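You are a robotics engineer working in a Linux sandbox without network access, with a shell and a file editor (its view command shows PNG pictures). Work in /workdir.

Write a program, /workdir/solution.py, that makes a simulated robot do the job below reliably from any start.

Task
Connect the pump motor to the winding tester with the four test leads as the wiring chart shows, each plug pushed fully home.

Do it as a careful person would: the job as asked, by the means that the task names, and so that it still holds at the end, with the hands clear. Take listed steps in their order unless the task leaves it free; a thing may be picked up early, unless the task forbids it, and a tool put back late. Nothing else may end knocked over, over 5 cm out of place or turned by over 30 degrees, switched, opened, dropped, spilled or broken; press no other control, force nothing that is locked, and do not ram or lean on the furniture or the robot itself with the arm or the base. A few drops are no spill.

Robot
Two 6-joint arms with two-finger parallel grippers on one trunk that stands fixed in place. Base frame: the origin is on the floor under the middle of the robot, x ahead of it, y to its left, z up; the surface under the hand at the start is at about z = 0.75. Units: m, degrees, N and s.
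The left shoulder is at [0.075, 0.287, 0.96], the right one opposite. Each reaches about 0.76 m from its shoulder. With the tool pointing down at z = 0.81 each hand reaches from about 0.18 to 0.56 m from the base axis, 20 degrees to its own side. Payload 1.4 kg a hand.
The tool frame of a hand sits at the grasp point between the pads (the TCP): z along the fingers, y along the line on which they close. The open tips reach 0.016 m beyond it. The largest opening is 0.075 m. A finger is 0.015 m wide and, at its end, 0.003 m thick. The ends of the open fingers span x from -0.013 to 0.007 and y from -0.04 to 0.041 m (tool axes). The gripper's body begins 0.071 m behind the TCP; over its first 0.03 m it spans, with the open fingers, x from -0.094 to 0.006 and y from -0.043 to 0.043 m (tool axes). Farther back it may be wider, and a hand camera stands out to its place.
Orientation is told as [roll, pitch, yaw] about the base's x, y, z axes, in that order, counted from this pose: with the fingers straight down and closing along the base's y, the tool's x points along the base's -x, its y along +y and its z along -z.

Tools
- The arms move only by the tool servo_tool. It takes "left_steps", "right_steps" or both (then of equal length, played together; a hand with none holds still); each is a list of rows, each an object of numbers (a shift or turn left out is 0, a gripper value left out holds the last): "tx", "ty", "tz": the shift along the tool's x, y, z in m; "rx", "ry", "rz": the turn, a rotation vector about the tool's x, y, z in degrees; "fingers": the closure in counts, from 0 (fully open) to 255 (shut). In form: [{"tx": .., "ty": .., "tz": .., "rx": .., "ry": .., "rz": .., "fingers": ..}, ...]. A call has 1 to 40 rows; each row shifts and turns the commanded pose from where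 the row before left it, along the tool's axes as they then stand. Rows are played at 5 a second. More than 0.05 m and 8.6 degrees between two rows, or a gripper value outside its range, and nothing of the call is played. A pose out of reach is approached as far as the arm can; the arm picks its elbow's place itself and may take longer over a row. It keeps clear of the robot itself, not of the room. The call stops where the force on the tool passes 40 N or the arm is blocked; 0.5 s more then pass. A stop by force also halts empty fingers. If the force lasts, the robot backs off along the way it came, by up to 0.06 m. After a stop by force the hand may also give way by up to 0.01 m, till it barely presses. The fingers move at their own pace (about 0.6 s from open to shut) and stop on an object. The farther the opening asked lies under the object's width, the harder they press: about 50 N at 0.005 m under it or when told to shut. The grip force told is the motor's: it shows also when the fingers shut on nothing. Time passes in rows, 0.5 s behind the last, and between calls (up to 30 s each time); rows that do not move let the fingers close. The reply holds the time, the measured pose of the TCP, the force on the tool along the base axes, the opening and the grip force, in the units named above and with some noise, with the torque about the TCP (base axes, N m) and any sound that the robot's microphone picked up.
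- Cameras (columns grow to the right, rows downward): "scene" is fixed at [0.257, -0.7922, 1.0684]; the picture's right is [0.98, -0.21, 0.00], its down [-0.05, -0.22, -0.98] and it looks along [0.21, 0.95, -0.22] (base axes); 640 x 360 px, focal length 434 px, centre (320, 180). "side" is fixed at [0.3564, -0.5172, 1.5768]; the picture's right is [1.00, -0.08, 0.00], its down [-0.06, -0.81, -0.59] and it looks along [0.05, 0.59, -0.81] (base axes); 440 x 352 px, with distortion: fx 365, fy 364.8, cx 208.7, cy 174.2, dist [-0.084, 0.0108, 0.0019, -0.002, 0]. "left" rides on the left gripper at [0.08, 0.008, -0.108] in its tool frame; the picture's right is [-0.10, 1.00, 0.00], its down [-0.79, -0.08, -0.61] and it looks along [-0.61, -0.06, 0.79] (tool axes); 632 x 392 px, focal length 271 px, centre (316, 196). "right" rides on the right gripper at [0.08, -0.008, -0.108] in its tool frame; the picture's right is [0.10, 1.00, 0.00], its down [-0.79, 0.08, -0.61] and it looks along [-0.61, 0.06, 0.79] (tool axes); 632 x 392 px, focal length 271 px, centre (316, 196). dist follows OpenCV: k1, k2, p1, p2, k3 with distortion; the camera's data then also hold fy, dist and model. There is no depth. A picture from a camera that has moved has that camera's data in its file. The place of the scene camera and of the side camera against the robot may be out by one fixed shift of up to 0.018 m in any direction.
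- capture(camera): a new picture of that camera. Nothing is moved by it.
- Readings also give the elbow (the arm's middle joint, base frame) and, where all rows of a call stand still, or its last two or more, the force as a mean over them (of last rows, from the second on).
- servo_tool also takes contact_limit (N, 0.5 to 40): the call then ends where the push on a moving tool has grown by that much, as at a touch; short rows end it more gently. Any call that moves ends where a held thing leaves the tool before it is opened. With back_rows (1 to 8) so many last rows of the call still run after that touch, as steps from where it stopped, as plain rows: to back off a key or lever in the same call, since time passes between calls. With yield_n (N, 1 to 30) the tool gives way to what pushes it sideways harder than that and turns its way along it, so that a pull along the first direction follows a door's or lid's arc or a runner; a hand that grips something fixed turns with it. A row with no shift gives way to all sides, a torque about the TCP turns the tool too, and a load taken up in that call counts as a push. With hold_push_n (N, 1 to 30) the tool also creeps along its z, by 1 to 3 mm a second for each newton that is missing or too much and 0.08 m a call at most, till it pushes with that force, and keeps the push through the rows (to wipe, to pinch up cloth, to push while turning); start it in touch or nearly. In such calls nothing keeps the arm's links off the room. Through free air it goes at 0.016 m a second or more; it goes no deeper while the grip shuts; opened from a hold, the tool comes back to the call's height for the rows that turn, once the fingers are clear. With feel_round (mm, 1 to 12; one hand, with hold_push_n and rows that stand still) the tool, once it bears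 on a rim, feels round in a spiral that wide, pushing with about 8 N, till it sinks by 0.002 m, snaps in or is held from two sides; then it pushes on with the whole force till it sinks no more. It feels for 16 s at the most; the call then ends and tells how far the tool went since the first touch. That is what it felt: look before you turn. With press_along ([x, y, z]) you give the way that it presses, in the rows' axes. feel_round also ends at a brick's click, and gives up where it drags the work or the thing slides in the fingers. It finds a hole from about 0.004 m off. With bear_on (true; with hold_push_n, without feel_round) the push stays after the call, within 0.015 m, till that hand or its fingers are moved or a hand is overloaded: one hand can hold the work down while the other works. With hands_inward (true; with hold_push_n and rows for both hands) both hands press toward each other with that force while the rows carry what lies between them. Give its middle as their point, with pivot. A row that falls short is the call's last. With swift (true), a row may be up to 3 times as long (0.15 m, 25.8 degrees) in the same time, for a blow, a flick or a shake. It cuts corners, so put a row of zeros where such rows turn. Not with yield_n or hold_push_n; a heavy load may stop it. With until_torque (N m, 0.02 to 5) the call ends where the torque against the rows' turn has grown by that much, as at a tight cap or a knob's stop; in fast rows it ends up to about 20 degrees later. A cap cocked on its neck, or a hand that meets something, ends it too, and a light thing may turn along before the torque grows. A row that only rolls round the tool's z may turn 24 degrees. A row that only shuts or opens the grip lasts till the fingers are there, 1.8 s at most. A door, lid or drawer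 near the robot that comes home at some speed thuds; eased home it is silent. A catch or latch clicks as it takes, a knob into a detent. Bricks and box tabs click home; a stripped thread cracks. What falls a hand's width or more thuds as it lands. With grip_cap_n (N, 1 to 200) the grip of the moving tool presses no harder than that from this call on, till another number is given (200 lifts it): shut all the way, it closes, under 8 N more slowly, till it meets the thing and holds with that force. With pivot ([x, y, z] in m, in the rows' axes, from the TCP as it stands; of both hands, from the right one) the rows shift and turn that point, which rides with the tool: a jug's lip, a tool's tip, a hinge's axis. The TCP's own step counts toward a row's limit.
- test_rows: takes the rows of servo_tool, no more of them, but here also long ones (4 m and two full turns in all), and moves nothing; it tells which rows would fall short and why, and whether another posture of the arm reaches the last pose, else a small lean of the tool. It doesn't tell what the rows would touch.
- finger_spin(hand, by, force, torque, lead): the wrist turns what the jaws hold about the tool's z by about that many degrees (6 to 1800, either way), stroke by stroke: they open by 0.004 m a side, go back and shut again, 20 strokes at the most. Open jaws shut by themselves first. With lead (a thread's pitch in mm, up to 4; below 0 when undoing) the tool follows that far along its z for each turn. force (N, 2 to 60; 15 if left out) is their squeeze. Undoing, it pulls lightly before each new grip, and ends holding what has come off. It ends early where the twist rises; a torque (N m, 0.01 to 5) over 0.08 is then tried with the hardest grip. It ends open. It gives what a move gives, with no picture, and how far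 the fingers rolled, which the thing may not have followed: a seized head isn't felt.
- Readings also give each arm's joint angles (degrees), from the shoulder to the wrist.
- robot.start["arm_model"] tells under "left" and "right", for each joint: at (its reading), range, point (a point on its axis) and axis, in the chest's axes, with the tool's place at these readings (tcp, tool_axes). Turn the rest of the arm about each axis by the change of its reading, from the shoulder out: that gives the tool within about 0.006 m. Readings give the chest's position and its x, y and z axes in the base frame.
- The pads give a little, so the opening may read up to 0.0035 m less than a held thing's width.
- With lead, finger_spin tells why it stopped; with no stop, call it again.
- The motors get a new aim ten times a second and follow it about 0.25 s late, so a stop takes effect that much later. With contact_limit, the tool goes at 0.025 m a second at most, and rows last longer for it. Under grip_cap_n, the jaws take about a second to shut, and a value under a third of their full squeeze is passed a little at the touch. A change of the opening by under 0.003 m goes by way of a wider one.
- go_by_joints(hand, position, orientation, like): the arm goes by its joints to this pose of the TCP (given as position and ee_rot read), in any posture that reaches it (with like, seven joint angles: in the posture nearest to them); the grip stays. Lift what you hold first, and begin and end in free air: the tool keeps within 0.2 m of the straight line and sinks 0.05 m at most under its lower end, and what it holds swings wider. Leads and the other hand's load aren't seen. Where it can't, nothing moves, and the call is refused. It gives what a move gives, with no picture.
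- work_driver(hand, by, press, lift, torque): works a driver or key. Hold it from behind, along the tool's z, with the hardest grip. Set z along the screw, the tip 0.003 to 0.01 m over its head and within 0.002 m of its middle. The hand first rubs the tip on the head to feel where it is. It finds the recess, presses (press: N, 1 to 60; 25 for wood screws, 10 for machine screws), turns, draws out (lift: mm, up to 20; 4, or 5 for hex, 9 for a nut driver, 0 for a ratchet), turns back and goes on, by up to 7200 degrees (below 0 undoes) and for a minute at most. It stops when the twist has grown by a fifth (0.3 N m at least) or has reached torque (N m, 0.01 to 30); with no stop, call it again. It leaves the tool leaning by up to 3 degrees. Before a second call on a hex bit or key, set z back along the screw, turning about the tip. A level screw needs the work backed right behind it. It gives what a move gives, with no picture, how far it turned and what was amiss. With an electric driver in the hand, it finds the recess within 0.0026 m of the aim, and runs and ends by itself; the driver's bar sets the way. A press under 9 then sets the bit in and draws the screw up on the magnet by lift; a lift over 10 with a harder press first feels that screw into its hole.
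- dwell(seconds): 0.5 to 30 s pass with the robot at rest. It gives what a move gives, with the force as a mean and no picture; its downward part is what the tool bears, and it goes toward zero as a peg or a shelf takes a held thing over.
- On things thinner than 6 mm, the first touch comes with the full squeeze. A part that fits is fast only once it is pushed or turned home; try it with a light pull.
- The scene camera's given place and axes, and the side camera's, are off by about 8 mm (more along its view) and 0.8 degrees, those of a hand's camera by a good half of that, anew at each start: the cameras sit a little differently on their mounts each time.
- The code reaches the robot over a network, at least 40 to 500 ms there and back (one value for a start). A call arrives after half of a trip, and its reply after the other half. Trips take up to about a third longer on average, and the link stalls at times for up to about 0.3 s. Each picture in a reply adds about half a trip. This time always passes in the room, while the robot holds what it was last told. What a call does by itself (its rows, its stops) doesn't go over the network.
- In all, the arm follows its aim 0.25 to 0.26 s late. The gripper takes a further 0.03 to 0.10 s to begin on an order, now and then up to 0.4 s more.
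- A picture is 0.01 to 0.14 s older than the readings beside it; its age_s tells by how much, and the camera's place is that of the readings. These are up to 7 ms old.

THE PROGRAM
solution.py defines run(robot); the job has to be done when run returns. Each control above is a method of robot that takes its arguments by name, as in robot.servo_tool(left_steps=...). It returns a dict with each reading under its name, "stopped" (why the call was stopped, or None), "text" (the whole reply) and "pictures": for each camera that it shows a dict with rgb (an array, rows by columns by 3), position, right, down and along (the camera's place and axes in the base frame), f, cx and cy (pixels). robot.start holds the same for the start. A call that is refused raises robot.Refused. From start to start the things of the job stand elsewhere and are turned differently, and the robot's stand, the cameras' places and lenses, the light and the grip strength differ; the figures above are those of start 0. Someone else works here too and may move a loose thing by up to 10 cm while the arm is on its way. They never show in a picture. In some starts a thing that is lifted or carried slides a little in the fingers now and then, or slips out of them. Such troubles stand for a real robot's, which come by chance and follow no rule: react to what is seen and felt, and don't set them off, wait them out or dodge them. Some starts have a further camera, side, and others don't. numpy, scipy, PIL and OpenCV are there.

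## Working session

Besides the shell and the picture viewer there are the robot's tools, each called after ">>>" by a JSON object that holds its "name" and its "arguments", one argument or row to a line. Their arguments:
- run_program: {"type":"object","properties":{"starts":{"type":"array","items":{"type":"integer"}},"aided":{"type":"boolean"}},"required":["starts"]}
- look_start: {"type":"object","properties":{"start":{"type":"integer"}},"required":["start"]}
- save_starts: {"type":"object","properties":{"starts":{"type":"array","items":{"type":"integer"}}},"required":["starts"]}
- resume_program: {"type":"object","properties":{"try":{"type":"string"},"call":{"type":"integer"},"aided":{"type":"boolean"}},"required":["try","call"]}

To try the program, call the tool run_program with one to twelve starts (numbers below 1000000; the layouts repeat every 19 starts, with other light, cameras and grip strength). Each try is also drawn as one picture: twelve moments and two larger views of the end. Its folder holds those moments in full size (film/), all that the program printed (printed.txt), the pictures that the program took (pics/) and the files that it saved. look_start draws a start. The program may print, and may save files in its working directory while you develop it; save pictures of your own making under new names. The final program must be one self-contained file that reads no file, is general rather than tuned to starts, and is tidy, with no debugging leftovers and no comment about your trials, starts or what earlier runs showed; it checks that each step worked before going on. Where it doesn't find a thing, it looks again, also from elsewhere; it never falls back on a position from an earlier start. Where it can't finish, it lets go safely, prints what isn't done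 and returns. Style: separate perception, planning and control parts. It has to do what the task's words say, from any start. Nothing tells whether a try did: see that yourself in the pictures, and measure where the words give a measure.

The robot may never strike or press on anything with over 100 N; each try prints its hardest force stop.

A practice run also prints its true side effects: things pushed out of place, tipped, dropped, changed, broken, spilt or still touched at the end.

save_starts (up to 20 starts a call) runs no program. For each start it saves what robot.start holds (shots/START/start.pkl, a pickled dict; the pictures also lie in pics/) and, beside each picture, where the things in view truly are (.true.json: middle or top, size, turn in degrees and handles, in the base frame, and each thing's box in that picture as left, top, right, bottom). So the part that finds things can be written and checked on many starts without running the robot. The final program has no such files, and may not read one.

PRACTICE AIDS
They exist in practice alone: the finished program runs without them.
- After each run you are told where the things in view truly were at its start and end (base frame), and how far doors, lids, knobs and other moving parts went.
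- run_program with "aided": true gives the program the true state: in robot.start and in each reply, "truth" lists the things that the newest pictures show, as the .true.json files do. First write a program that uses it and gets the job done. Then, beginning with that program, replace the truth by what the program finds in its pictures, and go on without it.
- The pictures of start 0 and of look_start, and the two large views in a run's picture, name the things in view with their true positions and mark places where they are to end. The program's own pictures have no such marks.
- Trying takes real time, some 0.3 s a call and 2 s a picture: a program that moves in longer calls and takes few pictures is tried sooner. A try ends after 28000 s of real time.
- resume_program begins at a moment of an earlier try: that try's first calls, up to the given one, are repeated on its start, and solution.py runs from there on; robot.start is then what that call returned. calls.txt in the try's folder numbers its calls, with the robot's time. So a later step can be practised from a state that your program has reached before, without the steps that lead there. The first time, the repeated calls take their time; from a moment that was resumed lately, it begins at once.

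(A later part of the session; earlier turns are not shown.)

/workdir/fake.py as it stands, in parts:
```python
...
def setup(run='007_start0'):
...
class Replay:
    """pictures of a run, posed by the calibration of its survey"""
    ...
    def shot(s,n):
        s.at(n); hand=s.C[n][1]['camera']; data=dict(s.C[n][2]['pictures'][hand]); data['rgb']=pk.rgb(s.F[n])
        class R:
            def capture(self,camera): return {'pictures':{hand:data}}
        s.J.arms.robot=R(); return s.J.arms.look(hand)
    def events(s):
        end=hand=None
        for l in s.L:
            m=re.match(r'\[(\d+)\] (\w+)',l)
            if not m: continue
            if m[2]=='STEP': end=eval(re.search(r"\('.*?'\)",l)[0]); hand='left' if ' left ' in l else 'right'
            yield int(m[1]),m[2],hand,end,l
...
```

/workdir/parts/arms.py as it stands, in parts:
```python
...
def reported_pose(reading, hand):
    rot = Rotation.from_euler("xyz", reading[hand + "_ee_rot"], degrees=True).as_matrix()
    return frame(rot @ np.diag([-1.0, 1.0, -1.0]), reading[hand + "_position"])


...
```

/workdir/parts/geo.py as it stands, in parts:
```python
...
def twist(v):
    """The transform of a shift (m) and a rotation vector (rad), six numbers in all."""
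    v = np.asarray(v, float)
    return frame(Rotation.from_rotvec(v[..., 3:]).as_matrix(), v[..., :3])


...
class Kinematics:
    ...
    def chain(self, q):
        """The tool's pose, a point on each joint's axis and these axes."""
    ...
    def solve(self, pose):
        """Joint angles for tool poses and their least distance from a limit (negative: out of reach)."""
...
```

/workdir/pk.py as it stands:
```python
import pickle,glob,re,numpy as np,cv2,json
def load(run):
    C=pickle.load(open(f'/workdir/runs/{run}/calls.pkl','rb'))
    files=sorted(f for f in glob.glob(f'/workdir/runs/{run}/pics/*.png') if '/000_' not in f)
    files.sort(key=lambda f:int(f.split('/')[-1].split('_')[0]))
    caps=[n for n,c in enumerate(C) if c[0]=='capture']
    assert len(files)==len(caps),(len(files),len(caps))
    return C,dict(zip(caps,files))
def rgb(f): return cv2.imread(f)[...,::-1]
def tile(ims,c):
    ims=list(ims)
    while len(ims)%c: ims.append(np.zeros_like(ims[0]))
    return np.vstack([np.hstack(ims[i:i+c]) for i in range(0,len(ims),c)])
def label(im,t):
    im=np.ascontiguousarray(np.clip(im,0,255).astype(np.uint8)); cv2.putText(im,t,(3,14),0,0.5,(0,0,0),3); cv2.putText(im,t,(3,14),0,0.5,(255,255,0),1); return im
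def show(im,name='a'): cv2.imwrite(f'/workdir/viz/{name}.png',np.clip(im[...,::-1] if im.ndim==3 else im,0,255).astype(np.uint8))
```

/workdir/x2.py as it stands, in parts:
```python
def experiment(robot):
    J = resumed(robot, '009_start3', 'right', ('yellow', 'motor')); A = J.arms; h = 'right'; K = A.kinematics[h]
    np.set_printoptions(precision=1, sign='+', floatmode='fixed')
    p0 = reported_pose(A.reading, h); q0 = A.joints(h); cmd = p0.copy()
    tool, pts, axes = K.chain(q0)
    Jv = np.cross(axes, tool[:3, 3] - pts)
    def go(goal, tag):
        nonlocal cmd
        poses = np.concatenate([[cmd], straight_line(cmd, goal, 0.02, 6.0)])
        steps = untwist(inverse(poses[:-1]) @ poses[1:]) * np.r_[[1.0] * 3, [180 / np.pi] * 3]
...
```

```bash
cd /workdir; head -5 runs/011_start3/printed.txt; python3 - <<'EOF'
import pickle
C=pickle.load(open('runs/011_start3/calls.pkl','rb'))
print(C[2][2]['text'])
EOF
```

```text
zero cmd [+0.0 +0.0 +0.0] meas [+0.0 +0.1 -0.1] rot [+0.1 +0.1 +0.1] F [-2.2 -0.4 +2.7] dq [+0.0 +0.0 -0.0 -0.0 +0.2 -0.0] tau [ +6.0 -13.0  -4.0  +1.0  +1.0  -0.0] 
ff 5 cmd [-18.9 -13.7 -39.8] meas [-0.4 -0.7 -6.2] rot [-0.8 -0.6 -0.0] F [ -9.0  -1.5 +19.8] dq [-0.2 +1.4 +0.8 +5.3 -2.6 +0.7] tau [ +27.0 -105.0  -50.0  -12.0   +9.0   -1.0] 
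ff 10 cmd [-40.3 -29.8 -76.5] meas [ -2.3  -4.8 -19.1] rot [-2.3 -0.9 -0.4] F [-11.7  -2.9 +30.9] dq [ -0.4  +2.4  +1.1 +10.9  -5.7  +1.3] tau [ +30.0 -166.0  -81.0  -22.0  +18.0   -1.0] 
ff 15 cmd [ -63.8  -48.2 -109.9] meas [+2.7 -0.3 -4.4] rot [-1.1 -4.6 -2.0] F [ -8.8  -2.0 +10.5] dq [ -1.0  +5.0  +2.2 +17.8 -10.3  +1.3] tau [+24.0 -51.0 -17.0  -2.0  +5.0  -1.0] stopped in row 3 (right hand): the force on the tool passed its limit at 43 N (the readings are from after the stop); the commanded pose is now the measured one
ff 20 cmd [ -89.2  -68.5 -139.6] meas [+2.4 -0.9 -4.9] rot [+1.4 -6.5 -2.4] F [-10.1  -2.0 +10.6] dq [ -0.9  +8.2  -0.5 +27.4 -12.1  +0.8] tau [+29.0 -49.0 -14.0  -1.0  +5.0  -1.0] stopped in row 8 (right hand): the force on the tool passed its limit at 47 N (the readings are from after the stop); the commanded pose is now the measured one
clock: 100.8
left_position: [0.5301, 0.1956, 0.8613]
left_ee_rot: [-60.1, 3.9, 16.9]
left_wrist_force: [0.1, 0.3, 0.3]
left_mean force: [-0.02, -0.07, 0.07]
left_moment: [0.0, 0.02, -0.01]
left_finger_gap: 0.0014
left_finger_force: 0.0
left_joint angles: [-5.8, 52.8, 0.0, 76.2, 35.9, 31.0, 22.0]
left_elbow: [0.289, 0.323, 1.1199]
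right_position: [0.5464, 0.085, 0.8103]
right_ee_rot: [3.5, -59.6, -8.0]
right_wrist_force: [-9.6, -1.2, 19.7]
right_mean force: [-8.97, -1.49, 19.81]
right_moment: [0.02, 0.21, -0.02]
right_finger_gap: 0.0136
right_finger_force: 57.1
right_joint angles: [47.0, 61.3, 0.0, 67.0, 4.6, 132.1, 33.9]
right_elbow: [0.231, -0.116, 1.0869]
right joints allow a turn about the tool's z of: [80.0, -150.0]
chest position: [-0.0004, 0.0001, 0.9599]
chest axes: [[1.0, 0.0, 0.0006], [0.0, 1.0, 0.0001], [-0.0006, -0.0001, 1.0]]
```

```bash
cd /workdir && cat > t28.py <<'EOF'
from fake import *
np.set_printoptions(precision=2,suppress=True,linewidth=220,sign='+',floatmode='fixed')
J=setup('009_start3'); h='right'; K=J.arms.kinematics[h]
C=pickle.load(open('runs/011_start3/calls.pkl','rb')); cmd=reported_pose(C[0][2],h); q0=K.solve(cmd)[0]; D=[]
print(q0, K.low, K.high)
for name,k,r in C[1:16]:
    for row in k[h+'_steps']: cmd=cmd@twist(np.array([row.get(a,0) for a in('tx','ty','tz','rx','ry','rz')])*np.r_[1,1,1,[np.pi/180]*3])
    m=reported_pose(r,h)
    if r['stopped']: cmd=m; continue
    q=K.solve(m)[0]; t2,p2,a2=K.chain(q); F=np.array(r[h+'_mean force']); M=np.array(r[h+'_moment'])
    tau=np.cross(a2,t2[:3,3]-p2)@F+a2@M
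    print('tau',tau,'c-m',K.solve(cmd)[0]-q,'m-q0',q-q0,'M',M); D.append((tau,K.solve(cmd)[0]-q,q-q0))
D=np.array(D)
for j in range(6):
    a=np.polyfit(D[:,0,j],D[:,1,j],1); b=np.polyfit(D[:,0,j],D[:,2,j],1); print(j,'deg/Nm servo',a,'flex',b)
EOF
python3 t28.py
```

```text
[ +46.79  +60.57  +66.34   +6.30 +131.26  +34.72] [-148.00  -88.00   +2.00  -88.00   +2.00 -118.00] [+173.00 +118.00 +175.00  +88.00 +178.00 +118.00]
tau [+0.62 -1.25 -0.40 +0.06 +0.06 -0.03] c-m [+0.03 +0.02 -0.01 -0.02 +0.16 -0.00] m-q0 [-0.03 -0.02 +0.01 +0.02 -0.16 +0.00] M [-0.02 +0.13 -0.02]
tau [ +2.71 -10.54  -5.04  -1.24  +0.87  -0.06] c-m [-0.21 +1.43 +0.77 +5.34 -2.61 +0.71] m-q0 [+0.21 +0.70 +0.55 -1.56 +0.82 -0.77] M [+0.02 +0.21 -0.02]
tau [ +3.04 -16.56  -8.09  -2.24  +1.80  -0.13] c-m [ -0.40  +2.35  +1.13 +10.88  -5.67  +1.31] m-q0 [+0.40 +1.90 +1.49 -3.31 +2.11 -1.42] M [+0.05 +0.06 +0.00]
tau [ +3.55 -17.71  -9.12  -2.89  +1.93  -0.05] c-m [ -0.40  +2.12  +0.74 +11.90  -6.54  +0.66] m-q0 [+0.40 +2.14 +1.88 -4.33 +2.97 -0.78] M [+0.01 -0.26 -0.03]
tau [+1.01 -3.22 -2.13 -0.93 +0.18 +0.12] c-m [+0.32 -0.55 +0.24 +0.94 +0.04 -0.22] m-q0 [-0.32 +0.55 -0.23 -0.95 -0.04 +0.21] M [+0.02 -0.24 -0.04]
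tau [ +3.74 -10.01  -4.12  -0.75  +0.91  -0.16] c-m [-0.16 +0.93 +0.09 +0.50 -1.94 +0.86] m-q0 [+0.16 +1.33 +0.36 -3.20 +1.94 -0.86] M [-0.02 +0.10 +0.00]
tau [ +6.29 -14.13  -5.39  -0.97  +1.63  -0.27] c-m [-0.68 +1.59 -0.01 +1.65 -5.40 +1.84] m-q0 [+0.68 +3.14 +0.46 -6.84 +5.40 -1.84] M [-0.06 +0.00 -0.08]
tau [+0.42 -2.52 -1.66 -0.79 +0.37 +0.04] c-m [+0.31 -1.09 +1.01 +1.11 -0.37 +0.30] m-q0 [-0.31 +1.09 -1.01 -1.11 +0.37 -0.30] M [-0.03 -0.44 -0.02]
tau [-0.97 -3.33 -0.98 +0.04 +1.15 -0.20] c-m [+0.48 -0.53 +0.45 -0.87 -1.73 +0.45] m-q0 [+0.60 +3.55 -6.62 +4.69 +2.51 +0.55] M [+0.03 -0.37 +0.02]
tau [+1.87 -2.44 -2.77 -1.57 -0.40 +0.21] c-m [+0.23 -1.29 +1.40 +2.15 +2.29 -0.52] m-q0 [-1.35 -1.38 +4.07 -5.60 -3.11 -0.49] M [-0.08 -0.35 +0.01]
tau [+3.22 -5.88 -1.71 +0.18 +0.59 -0.09] c-m [+0.01 -0.43 +1.10 -2.32 +0.43 +0.07] m-q0 [-0.78 +2.15 -4.44 +3.47 -1.00 -0.76] M [+0.05 -0.23 -0.04]
tau [-1.58 -0.99 -2.35 -1.59 +0.08 +0.16] c-m [+0.91 -1.07 +0.57 +3.14 +0.97 -0.07] m-q0 [-0.12 -0.54 +2.52 -4.14 -0.40 +0.80] M [-0.04 -0.35 +0.02]
tau [+0.11 -3.03 -1.17 -0.24 +0.58 -0.08] c-m [+0.51 -0.63 +0.65 +0.48 +0.79 -0.25] m-q0 [-0.51 +0.63 -0.65 -0.48 -0.79 +0.25] M [+0.03 -0.21 +0.02]
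0 deg/Nm servo [-0.19 +0.42] flex [+0.07 -0.20]
1 deg/Nm servo [-0.20 -1.22] flex [-0.12 +0.30]
2 deg/Nm servo [-0.03 +0.53] flex [-0.46 -1.71]
3 deg/Nm servo [-4.29 -1.58] flex [+2.55 +0.74]
4 deg/Nm servo [-3.72 +1.29] flex [+2.57 -1.11]
5 deg/Nm servo [-3.63 +0.24] flex [+2.77 -0.30]
```

```bash
cd /workdir && awk -F'[][]' '$2>=278 && $2<=291' runs/009_start3/trace.txt | grep -v loose | cut -c1-330; echo; awk -F'[][]' '$2>=470 && $2<=488' runs/009_start3/trace.txt | grep -v loose | cut -c1-330; echo; awk -F'[][]' '$2>=66 && $2<=93' runs/009_start1/trace.txt | grep -v loose | cut -c1-330
```

```text
[278]   capture right []
[278] STEP 6.7756 ('green', 'motor') right [ 0.4702 -0.1874  0.7567] (array([ 0.3717, -0.1857,  0.7565]), np.float64(119.99999999999999))
[279]   servo ['left'] 7  t 472.2 [([0.2798, 0.343, 0.9983], [0.7, 0.4, 0.3], 0.0745)]  ['stops so far: 1, the hardest at 41 N']
[280]   servo ['right'] 16  t 476.3 [([0.465, -0.2019, 0.8016], [2.4, 1.4, -0.6], 0.0294)]  ['stops so far: 1, the hardest at 41 N']
[281]   capture right []
[281] hover [ 0.4692 -0.1909  0.7563] 130.0651 [-0.0006 -0.0032  0.    ]
[282]   servo ['right'] 1  t 477.8 [([0.4625, -0.2055, 0.7844], [1.9, 1.9, -0.1], 0.0294)]  ['stops so far: 1, the hardest at 41 N']
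[283]   servo ['right'] 7 {'contact_limit': 5} t 480.0 [([0.4641, -0.2073, 0.7665], [-0.8, 0.0, 1.3], 0.0294)] stopped in row 7 (right hand): the force on the tool changed by as much as was asked; the commanded  ['stops so far: 1, the hardest at 41 N']
[283] touch 0.0007 [ 0.0011 -0.002   0.0007]
[284]   servo ['right'] 1  t 480.9 [([0.4641, -0.2075, 0.7663], [0.8, 0.5, 1.8], 0.0294)]  ['stops so far: 1, the hardest at 41 N']
[285]   servo ['right'] 1  t 482.0 [([0.4647, -0.209, 0.7692], [1.0, -0.9, 0.3], 0.0136)] stopped in row 1 (right hand): the force on the tool passed its limit at 40 N (the readings are from ['stops so far: 2, the hardest at 41 N']
[286]   servo ['right'] 4  t 483.5 [([0.4648, -0.2089, 0.8179], [-1.2, -0.9, -0.7], 0.0136)]  ['stops so far: 2, the hardest at 41 N']
[286] SETBACK the plug has slipped out
[287]   servo ['left'] 1  t 484.4 [([0.2776, 0.3432, 0.9968], [0.0, -0.4, 0.0], 0.0745)]  ['stops so far: 2, the hardest at 41 N']
[288]   servo ['right'] 17  t 488.6 [([0.2776, -0.3328, 1.0017], [1.3, 0.7, 0.7], 0.0136)]  ['stops so far: 2, the hardest at 41 N']
[289]   servo ['left', 'right'] 7  t 490.8 [([0.311, 0.138, 0.9677], [-0.9, 2.1, -0.2], 0.0745), ([0.3061, -0.132, 0.9737], [-0.7, -0.4, 0.0], 0.0749)]  ['stops so far: 2, the hardest at 41 N']
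[290]   capture left [('b', (0.308, -0.033, 0.756), 41.0, 90), ('b', (0.559, -0.13, 0.816), 87.0, 0), ('g', (0.476, -0.179, 0.756), 25.0, 90)]
[291]   capture right []
[291] STEP 3.0204 ('red', 'motor') right [0.3215 0.0867 0.7567] False

[470]   capture right []
[470] STEP 2.0698 ('green', 'motor') right [ 0.3061 -0.193   0.7564] False
[471]   servo ['left'] 7  t 767.8 [([0.2786, 0.3447, 0.9948], [1.0, -0.3, 0.8], 0.0749)]  ['stops so far: 2, the hardest at 41 N']
[472]   servo ['right'] 6  t 769.8 [([0.3246, -0.2015, 0.8142], [0.4, -0.2, 1.7], 0.0304)]  ['stops so far: 2, the hardest at 41 N']
[473]   capture right []
[473] hover [ 0.3006 -0.1935  0.7565] 154.1367 [-0.0054 -0.0003  0.    ]
[474]   servo ['right'] 2  t 771.4 [([0.3187, -0.2019, 0.7946], [-1.6, 0.2, 1.1], 0.0304)]  ['stops so far: 2, the hardest at 41 N']
[475]   servo ['right'] 7 {'contact_limit': 5} t 773.6 [([0.319, -0.2012, 0.7755], [0.5, -0.2, 0.2], 0.0304)] stopped in row 7 (right hand): the force on the tool changed by as much as was asked; the commanded  ['stops so far: 2, the hardest at 41 N']
[475] touch -0.0012 [ 0.0001  0.0004 -0.0012]
[476]   servo ['right'] 1  t 774.5 [([0.3186, -0.2016, 0.7755], [1.1, -0.5, -0.4], 0.0304)]  ['stops so far: 2, the hardest at 41 N']
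[477]   servo ['right'] 1  t 775.7 [([0.3195, -0.2018, 0.7758], [0.3, -0.7, -1.3], 0.0136)]  ['stops so far: 2, the hardest at 41 N']
[478]   servo ['right'] 4  t 777.2 [([0.3182, -0.2019, 0.824], [2.0, -0.2, -0.2], 0.0136)]  ['stops so far: 2, the hardest at 41 N']
[479]   capture right [('b', (0.311, -0.108, 0.756), 55.0, 90), ('g', (0.3, -0.195, 0.804), 64.0, 90)]
[479] hold 0.0136 [0.0005 0.0012 0.0015 0.0393 0.0029 0.0014] 0.9671 0.986
[480]   servo ['right'] 23  t 783.6 [([0.4971, 0.1485, 0.8653], [-3.4, -4.6, 0.1], 0.0136)]  ['stops so far: 2, the hardest at 41 N']
[481]   servo ['left'] 9  t 786.5 [([0.5271, 0.2737, 0.8377], [-3.7, -0.2, 0.6], 0.0021)]  ['stops so far: 2, the hardest at 41 N']
[482]   capture right [('b', (0.314, -0.067, 0.756), 65.0, 90), ('g', (0.503, 0.156, 0.853), 105.0, 3)]
[482] hold 0.0136 [-0.0009 -0.004  -0.0008  0.1632 -0.0029 -0.5794] 0.9058 0.5368
[482] SETBACK the plug sits badly in the fingers
[483]   servo ['left'] 10  t 789.7 [([0.2767, 0.342, 0.9972], [1.4, 1.1, 0.8], 0.0021)]  ['stops so far: 2, the hardest at 41 N']
[484]   servo ['right'] 22  t 796.1 [([0.4253, -0.0808, 0.7937], [0.5, 0.9, -0.1], 0.0136)]  ['stops so far: 2, the hardest at 41 N']
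[485]   servo ['right'] 2  t 797.3 [([0.4241, -0.0818, 0.7826], [0.2, 1.0, -0.6], 0.0136)] stopped in row 2 (right hand): the force on the tool passed its limit at 40 N (the readings are from ['stops so far: 3, the hardest at 41 N']
[486]   servo ['right'] 10 {'contact_limit': 5} t 798.4 [([0.4241, -0.082, 0.7833], [-0.3, -0.1, 0.4], 0.0136)] stopped in row 2 (right hand): the force on the tool changed by as much as was asked; the commanded  ['stops so far: 3, the hardest at 41 N']
[486] laid 0.0296
[487]   servo ['right'] 1  t 799.6 [([0.4267, -0.0792, 0.7868], [-0.2, 0.6, 2.5], 0.0294)]  ['stops so far: 3, the hardest at 41 N']
[488]   servo ['right'] 4  t 801.1 [([0.4255, -0.0813, 0.8323], [0.0, -0.3, -2.0], 0.0297)]  ['stops so far: 3, the hardest at 41 N']

[66]   servo ['right'] 2  t 144.6 [([0.4825, 0.1352, 0.8342], [1.6, -0.3, 4.5], 0.0119)]  
[67]   servo ['right'] 4  t 146.2 [([0.4305, 0.1223, 0.855], [-0.3, -1.3, -1.4], 0.0119)]  
[67] SETBACK the plug does not go in
[68]   servo ['left'] 10  t 148.8 [([0.3062, 0.3348, 0.9957], [0.2, -0.3, -0.4], 0.0014)]  
[69]   servo ['right'] 26  t 154.8 [([0.3833, 0.0416, 0.8153], [-0.8, -1.7, -0.3], 0.0119)]  
[70]   servo ['right'] 2  t 156.0 [([0.383, 0.0397, 0.7865], [-2.1, -2.7, 0.2], 0.0119)]  
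[71]   servo ['right'] 6 {'contact_limit': 5} t 157.8 [([0.3847, 0.0403, 0.7722], [0.7, 2.2, 0.7], 0.0119)] stopped in row 6 (right hand): the force on the tool changed by as much as was asked; the commanded  
[71] laid -0.0007
[72]   servo ['right'] 1  t 158.8 [([0.3851, 0.0414, 0.7716], [-0.6, -2.3, 0.5], 0.0299)]  
[73]   servo ['right'] 4  t 160.1 [([0.384, 0.0401, 0.8199], [0.3, 0.1, -0.7], 0.0299)]  
[74]   servo ['right'] 18  t 164.3 [([0.2897, -0.3441, 0.9953], [1.4, -0.3, 0.8], 0.0299)]  
[75]   servo ['left', 'right'] 8  t 166.5 [([0.3261, 0.1146, 0.9698], [-1.6, 1.5, -1.7], 0.0745), ([0.3253, -0.1314, 0.9711], [-1.7, -1.1, -1.0], 0.0749)]  
[76]   capture left [('r', (0.268, 0.047, 0.756), 147.0, 90), ('r', (0.398, 0.026, 0.756), -155.0, 90), ('y', (0.367, 0.114, 0.756), -177.0, 90)]
[77]   capture right []
[77] STEP 2.187 ('red', 'motor') right [0.3906 0.0267 0.7569] False
[78]   servo ['left'] 8  t 170.4 [([0.3074, 0.3347, 0.9959], [0.9, 0.2, -0.1], 0.0745)]  
[79]   servo ['right'] 15  t 174.0 [([0.3906, 0.0427, 0.8033], [-2.1, -3.9, 0.3], 0.0302)]  
[80]   capture right []
[80] hover [0.3872 0.0216 0.7567] -63.7761 [-0.0025 -0.0055 -0.0026]
[81]   servo ['right'] 2  t 175.1 [([0.3845, 0.0357, 0.7995], [0.1, 4.1, -0.3], 0.0302)]  
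[82]   capture right []
[82] hover [0.3881 0.0217 0.7569] -63.8194 [0.0009 0.0001 0.    ]
[83]   servo ['right'] 1  t 176.0 [([0.3852, 0.0388, 0.7851], [-0.5, 0.4, 0.5], 0.0302)]  
[84]   servo ['right'] 1  t 176.8 [([0.3864, 0.038, 0.7837], [-2.0, -2.7, 0.5], 0.0302)]  
[85]   servo ['right'] 7 {'contact_limit': 5} t 178.3 [([0.3873, 0.0378, 0.7717], [1.5, 1.6, -0.8], 0.0302)] stopped in row 5 (right hand): the force on the tool changed by as much as was asked; the commanded  
[86]   servo ['right'] 4 {'contact_limit': 5} t 179.7 [([0.3871, 0.0378, 0.7662], [-3.3, -4.3, 0.8], 0.0302)] stopped in row 4 (right hand): the force on the tool changed by as much as was asked; the commanded  
[86] touch 0.0006 [0.0011 0.     0.0006]
[87]   servo ['right'] 1  t 180.6 [([0.387, 0.037, 0.7668], [2.2, 4.4, -0.7], 0.0302)]  
[88]   servo ['right'] 1  t 182.0 [([0.3867, 0.0384, 0.7675], [-1.4, -2.2, 0.5], 0.0137)]  
[89]   servo ['right'] 4  t 183.3 [([0.3865, 0.0373, 0.8148], [0.3, -1.4, -1.0], 0.0148)]  
[89] SETBACK the plug has slipped out
[90]   servo ['right'] 17  t 187.3 [([0.2909, -0.3428, 0.9971], [2.0, -0.1, 1.4], 0.0119)]  
[91]   servo ['left', 'right'] 8  t 189.5 [([0.3271, 0.1138, 0.9693], [-2.0, 2.6, -0.5], 0.0745), ([0.3257, -0.1324, 0.9708], [0.2, -0.7, 0.1], 0.0749)]  ['heard: thud']
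[92]   capture left [('g', (0.347, -0.177, 0.757), 10.0, 90), ('r', (0.197, -0.271, 0.608), 81.0, 17), ('r', (0.229, 0.052, 0.756), 40.0, 89), ('y', (0.367, 0.114, 0.756), -178.0, 90)]
[93]   capture right [('r', (0.197, -0.273, 0.608), 82.0, 16)]
[93] STEP 0.0204 ('yellow', 'motor') left [0.3547 0.1123 0.7565] False
```

```bash
cd /workdir && python3 - <<'EOF'
import pickle
for s in range(4):
    C=pickle.load(open(f'runs/009_start{s}/calls.pkl','rb')); shut={'left':False,'right':False}; out=[]
    for n,(name,k,r) in enumerate(C):
        if name!='servo_tool': continue
        for h in shut:
            for row in k.get(h+'_steps',[]):
                if 'fingers' in row: shut[h]=row['fingers']==255
            if shut[h]: out.append((n,h[0],round(r[h+'_finger_gap']*1000,1),r[h+'_finger_force']))
    import numpy as np
    med=np.median([o[3] for o in out]); print(s,med,[o for o in out if o[3]<0.75*med or o[2]<11 or o[2]>14.3])
    print([(n,c[2].get('heard')) for n,c in enumerate(C) if c[2].get('heard') and c[2]['heard']!='snap'])
EOF
awk -F'[][]' '$2>=204 && $2<=216' runs/009_start0/trace.txt | grep -v loose | cut -c1-330
```

```text
0 50.0 [(210, 'l', 0.0, 37.6), (211, 'l', 0.0, 37.9), (212, 'l', 0.0, 38.3), (213, 'l', 0.0, 37.8)]
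[]
1 59.0 [(89, 'r', 14.8, 0.5)]
[(91, 'thud')]
2 59.0 []
[]
3 57.0 [(35, 'r', 0.0, 43.9), (285, 'r', 13.6, 0.0), (286, 'r', 13.6, 0.0), (287, 'r', 13.6, 0.1), (288, 'r', 13.6, 0.2)]
[]
[204]   servo ['left'] 1  t 454.8 [([0.5475, -0.1174, 0.8494], [1.1, -0.5, -1.0], 0.0137)]  
[205]   capture right [('y', (0.561, -0.118, 0.832), 86.0, 2)]
[205] plate right tester 0.9459
[205] anchor right [-0.0001 -0.001  -0.0008 -0.0083  0.0017  0.0006]
[205] watch [ 0.0007 -0.0002  0.0012 -0.0233  0.0012 -0.0079] 0.5956 0.8453 tip [-0.0005 -0.0012  0.0007] [-0.0237 -0.0017 -0.9997]
[206]   servo ['left'] 3 {'hold_push_n': 20, 'feel_round': 4} t 474.2 [([0.5519, -0.1192, 0.837], [-1.0, 2.4, 11.0], 0.0118)]  ['the left tool went since the first touch: [-0.001, -0.0011, -0.0032]']
[206] pushed False [ 0.0035 -0.0009 -0.012 ]
[207]   servo ['left'] 3 {'hold_push_n': 28, 'feel_round': 1} t 491.2 [([0.5501, -0.1207, 0.8374], [0.2, 2.7, 8.0], 0.0118)]  ['the left tool went since the first touch: [-0.0001, 0.0002, -0.0001]']
[207] pushed False [ 0.0017 -0.0025 -0.0116]
[208]   servo ['left'] 2  t 492.4 [([0.5424, -0.1185, 0.8409], [-0.6, 0.9, 3.6], 0.0118)]  
[209]   capture left [('y', (0.552, 0.14, 0.808), 93.0, 0), ('y', (0.553, -0.119, 0.827), 67.0, 29)]
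[209] hold 0.0118 [ 0.0022  0.0014  0.0003 -0.2206  0.093  -0.0448] 0.9263 0.9712
[210]   servo ['left'] 2  t 494.9 [([0.5402, -0.1158, 0.8397], [-0.1, 0.7, 0.0], 0.0)] stopped in row 2 (left hand): the held thing left the tool; the commanded pose is now the measured o 
[210] SETBACK the hand was stopped
[211]   servo ['right'] 10  t 497.7 [([0.2947, -0.3367, 0.9978], [1.3, 0.4, 0.6], 0.0011)]  
[212]   servo ['right'] 1  t 498.8 [([0.2938, -0.3379, 0.9996], [-2.9, 0.5, -0.8], 0.0011)]  
[213]   servo ['left'] 23  t 504.7 [([0.2847, 0.3391, 1.0005], [2.3, 0.9, 0.3], 0.0)]  
[214]   servo ['left', 'right'] 7  t 507.1 [([0.3167, 0.1352, 0.9728], [0.4, 0.1, -0.2], 0.0745), ([0.3213, -0.1256, 0.9723], [0.3, -0.1, 0.1], 0.0749)]  
[215]   capture left [('y', (0.557, -0.113, 0.813), 167.0, 90)]
[216]   capture right []
[216] STEP 0.0204 ('blue', 'tester') right [ 0.3034 -0.1215  0.7568] False
```

```bash
cd /workdir && cat > t29.py <<'EOF'
from fake import *
ims=[]
for run,ns in (('009_start0',(36,331,361,482,509)),('009_start1',(273,315)),('009_start2',(263,331,357)),('009_start3',(242,482))):
    R=Replay(run); cal=R.J.calibration
    for n,k,hand,end,l in R.events():
        if k!='hold' or n not in ns: continue
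        p=R.shot(n); im=p.rgb[90:230,250:380]; m=p.masks[end[0]][90:230,250:380]; f=p.free[90:230,250:380]
        v=np.dstack([m*255,m*255,~f*150+m*100])
        ims.append(pk.label(cv2.resize(np.hstack([255*(im/255)**0.6,v]),None,fx=2,fy=2,interpolation=cv2.INTER_NEAREST),f'{run[-1]} {n}'))
pk.show(pk.tile(ims,3))
EOF
python3 t29.py
```

```text
(no output)
```

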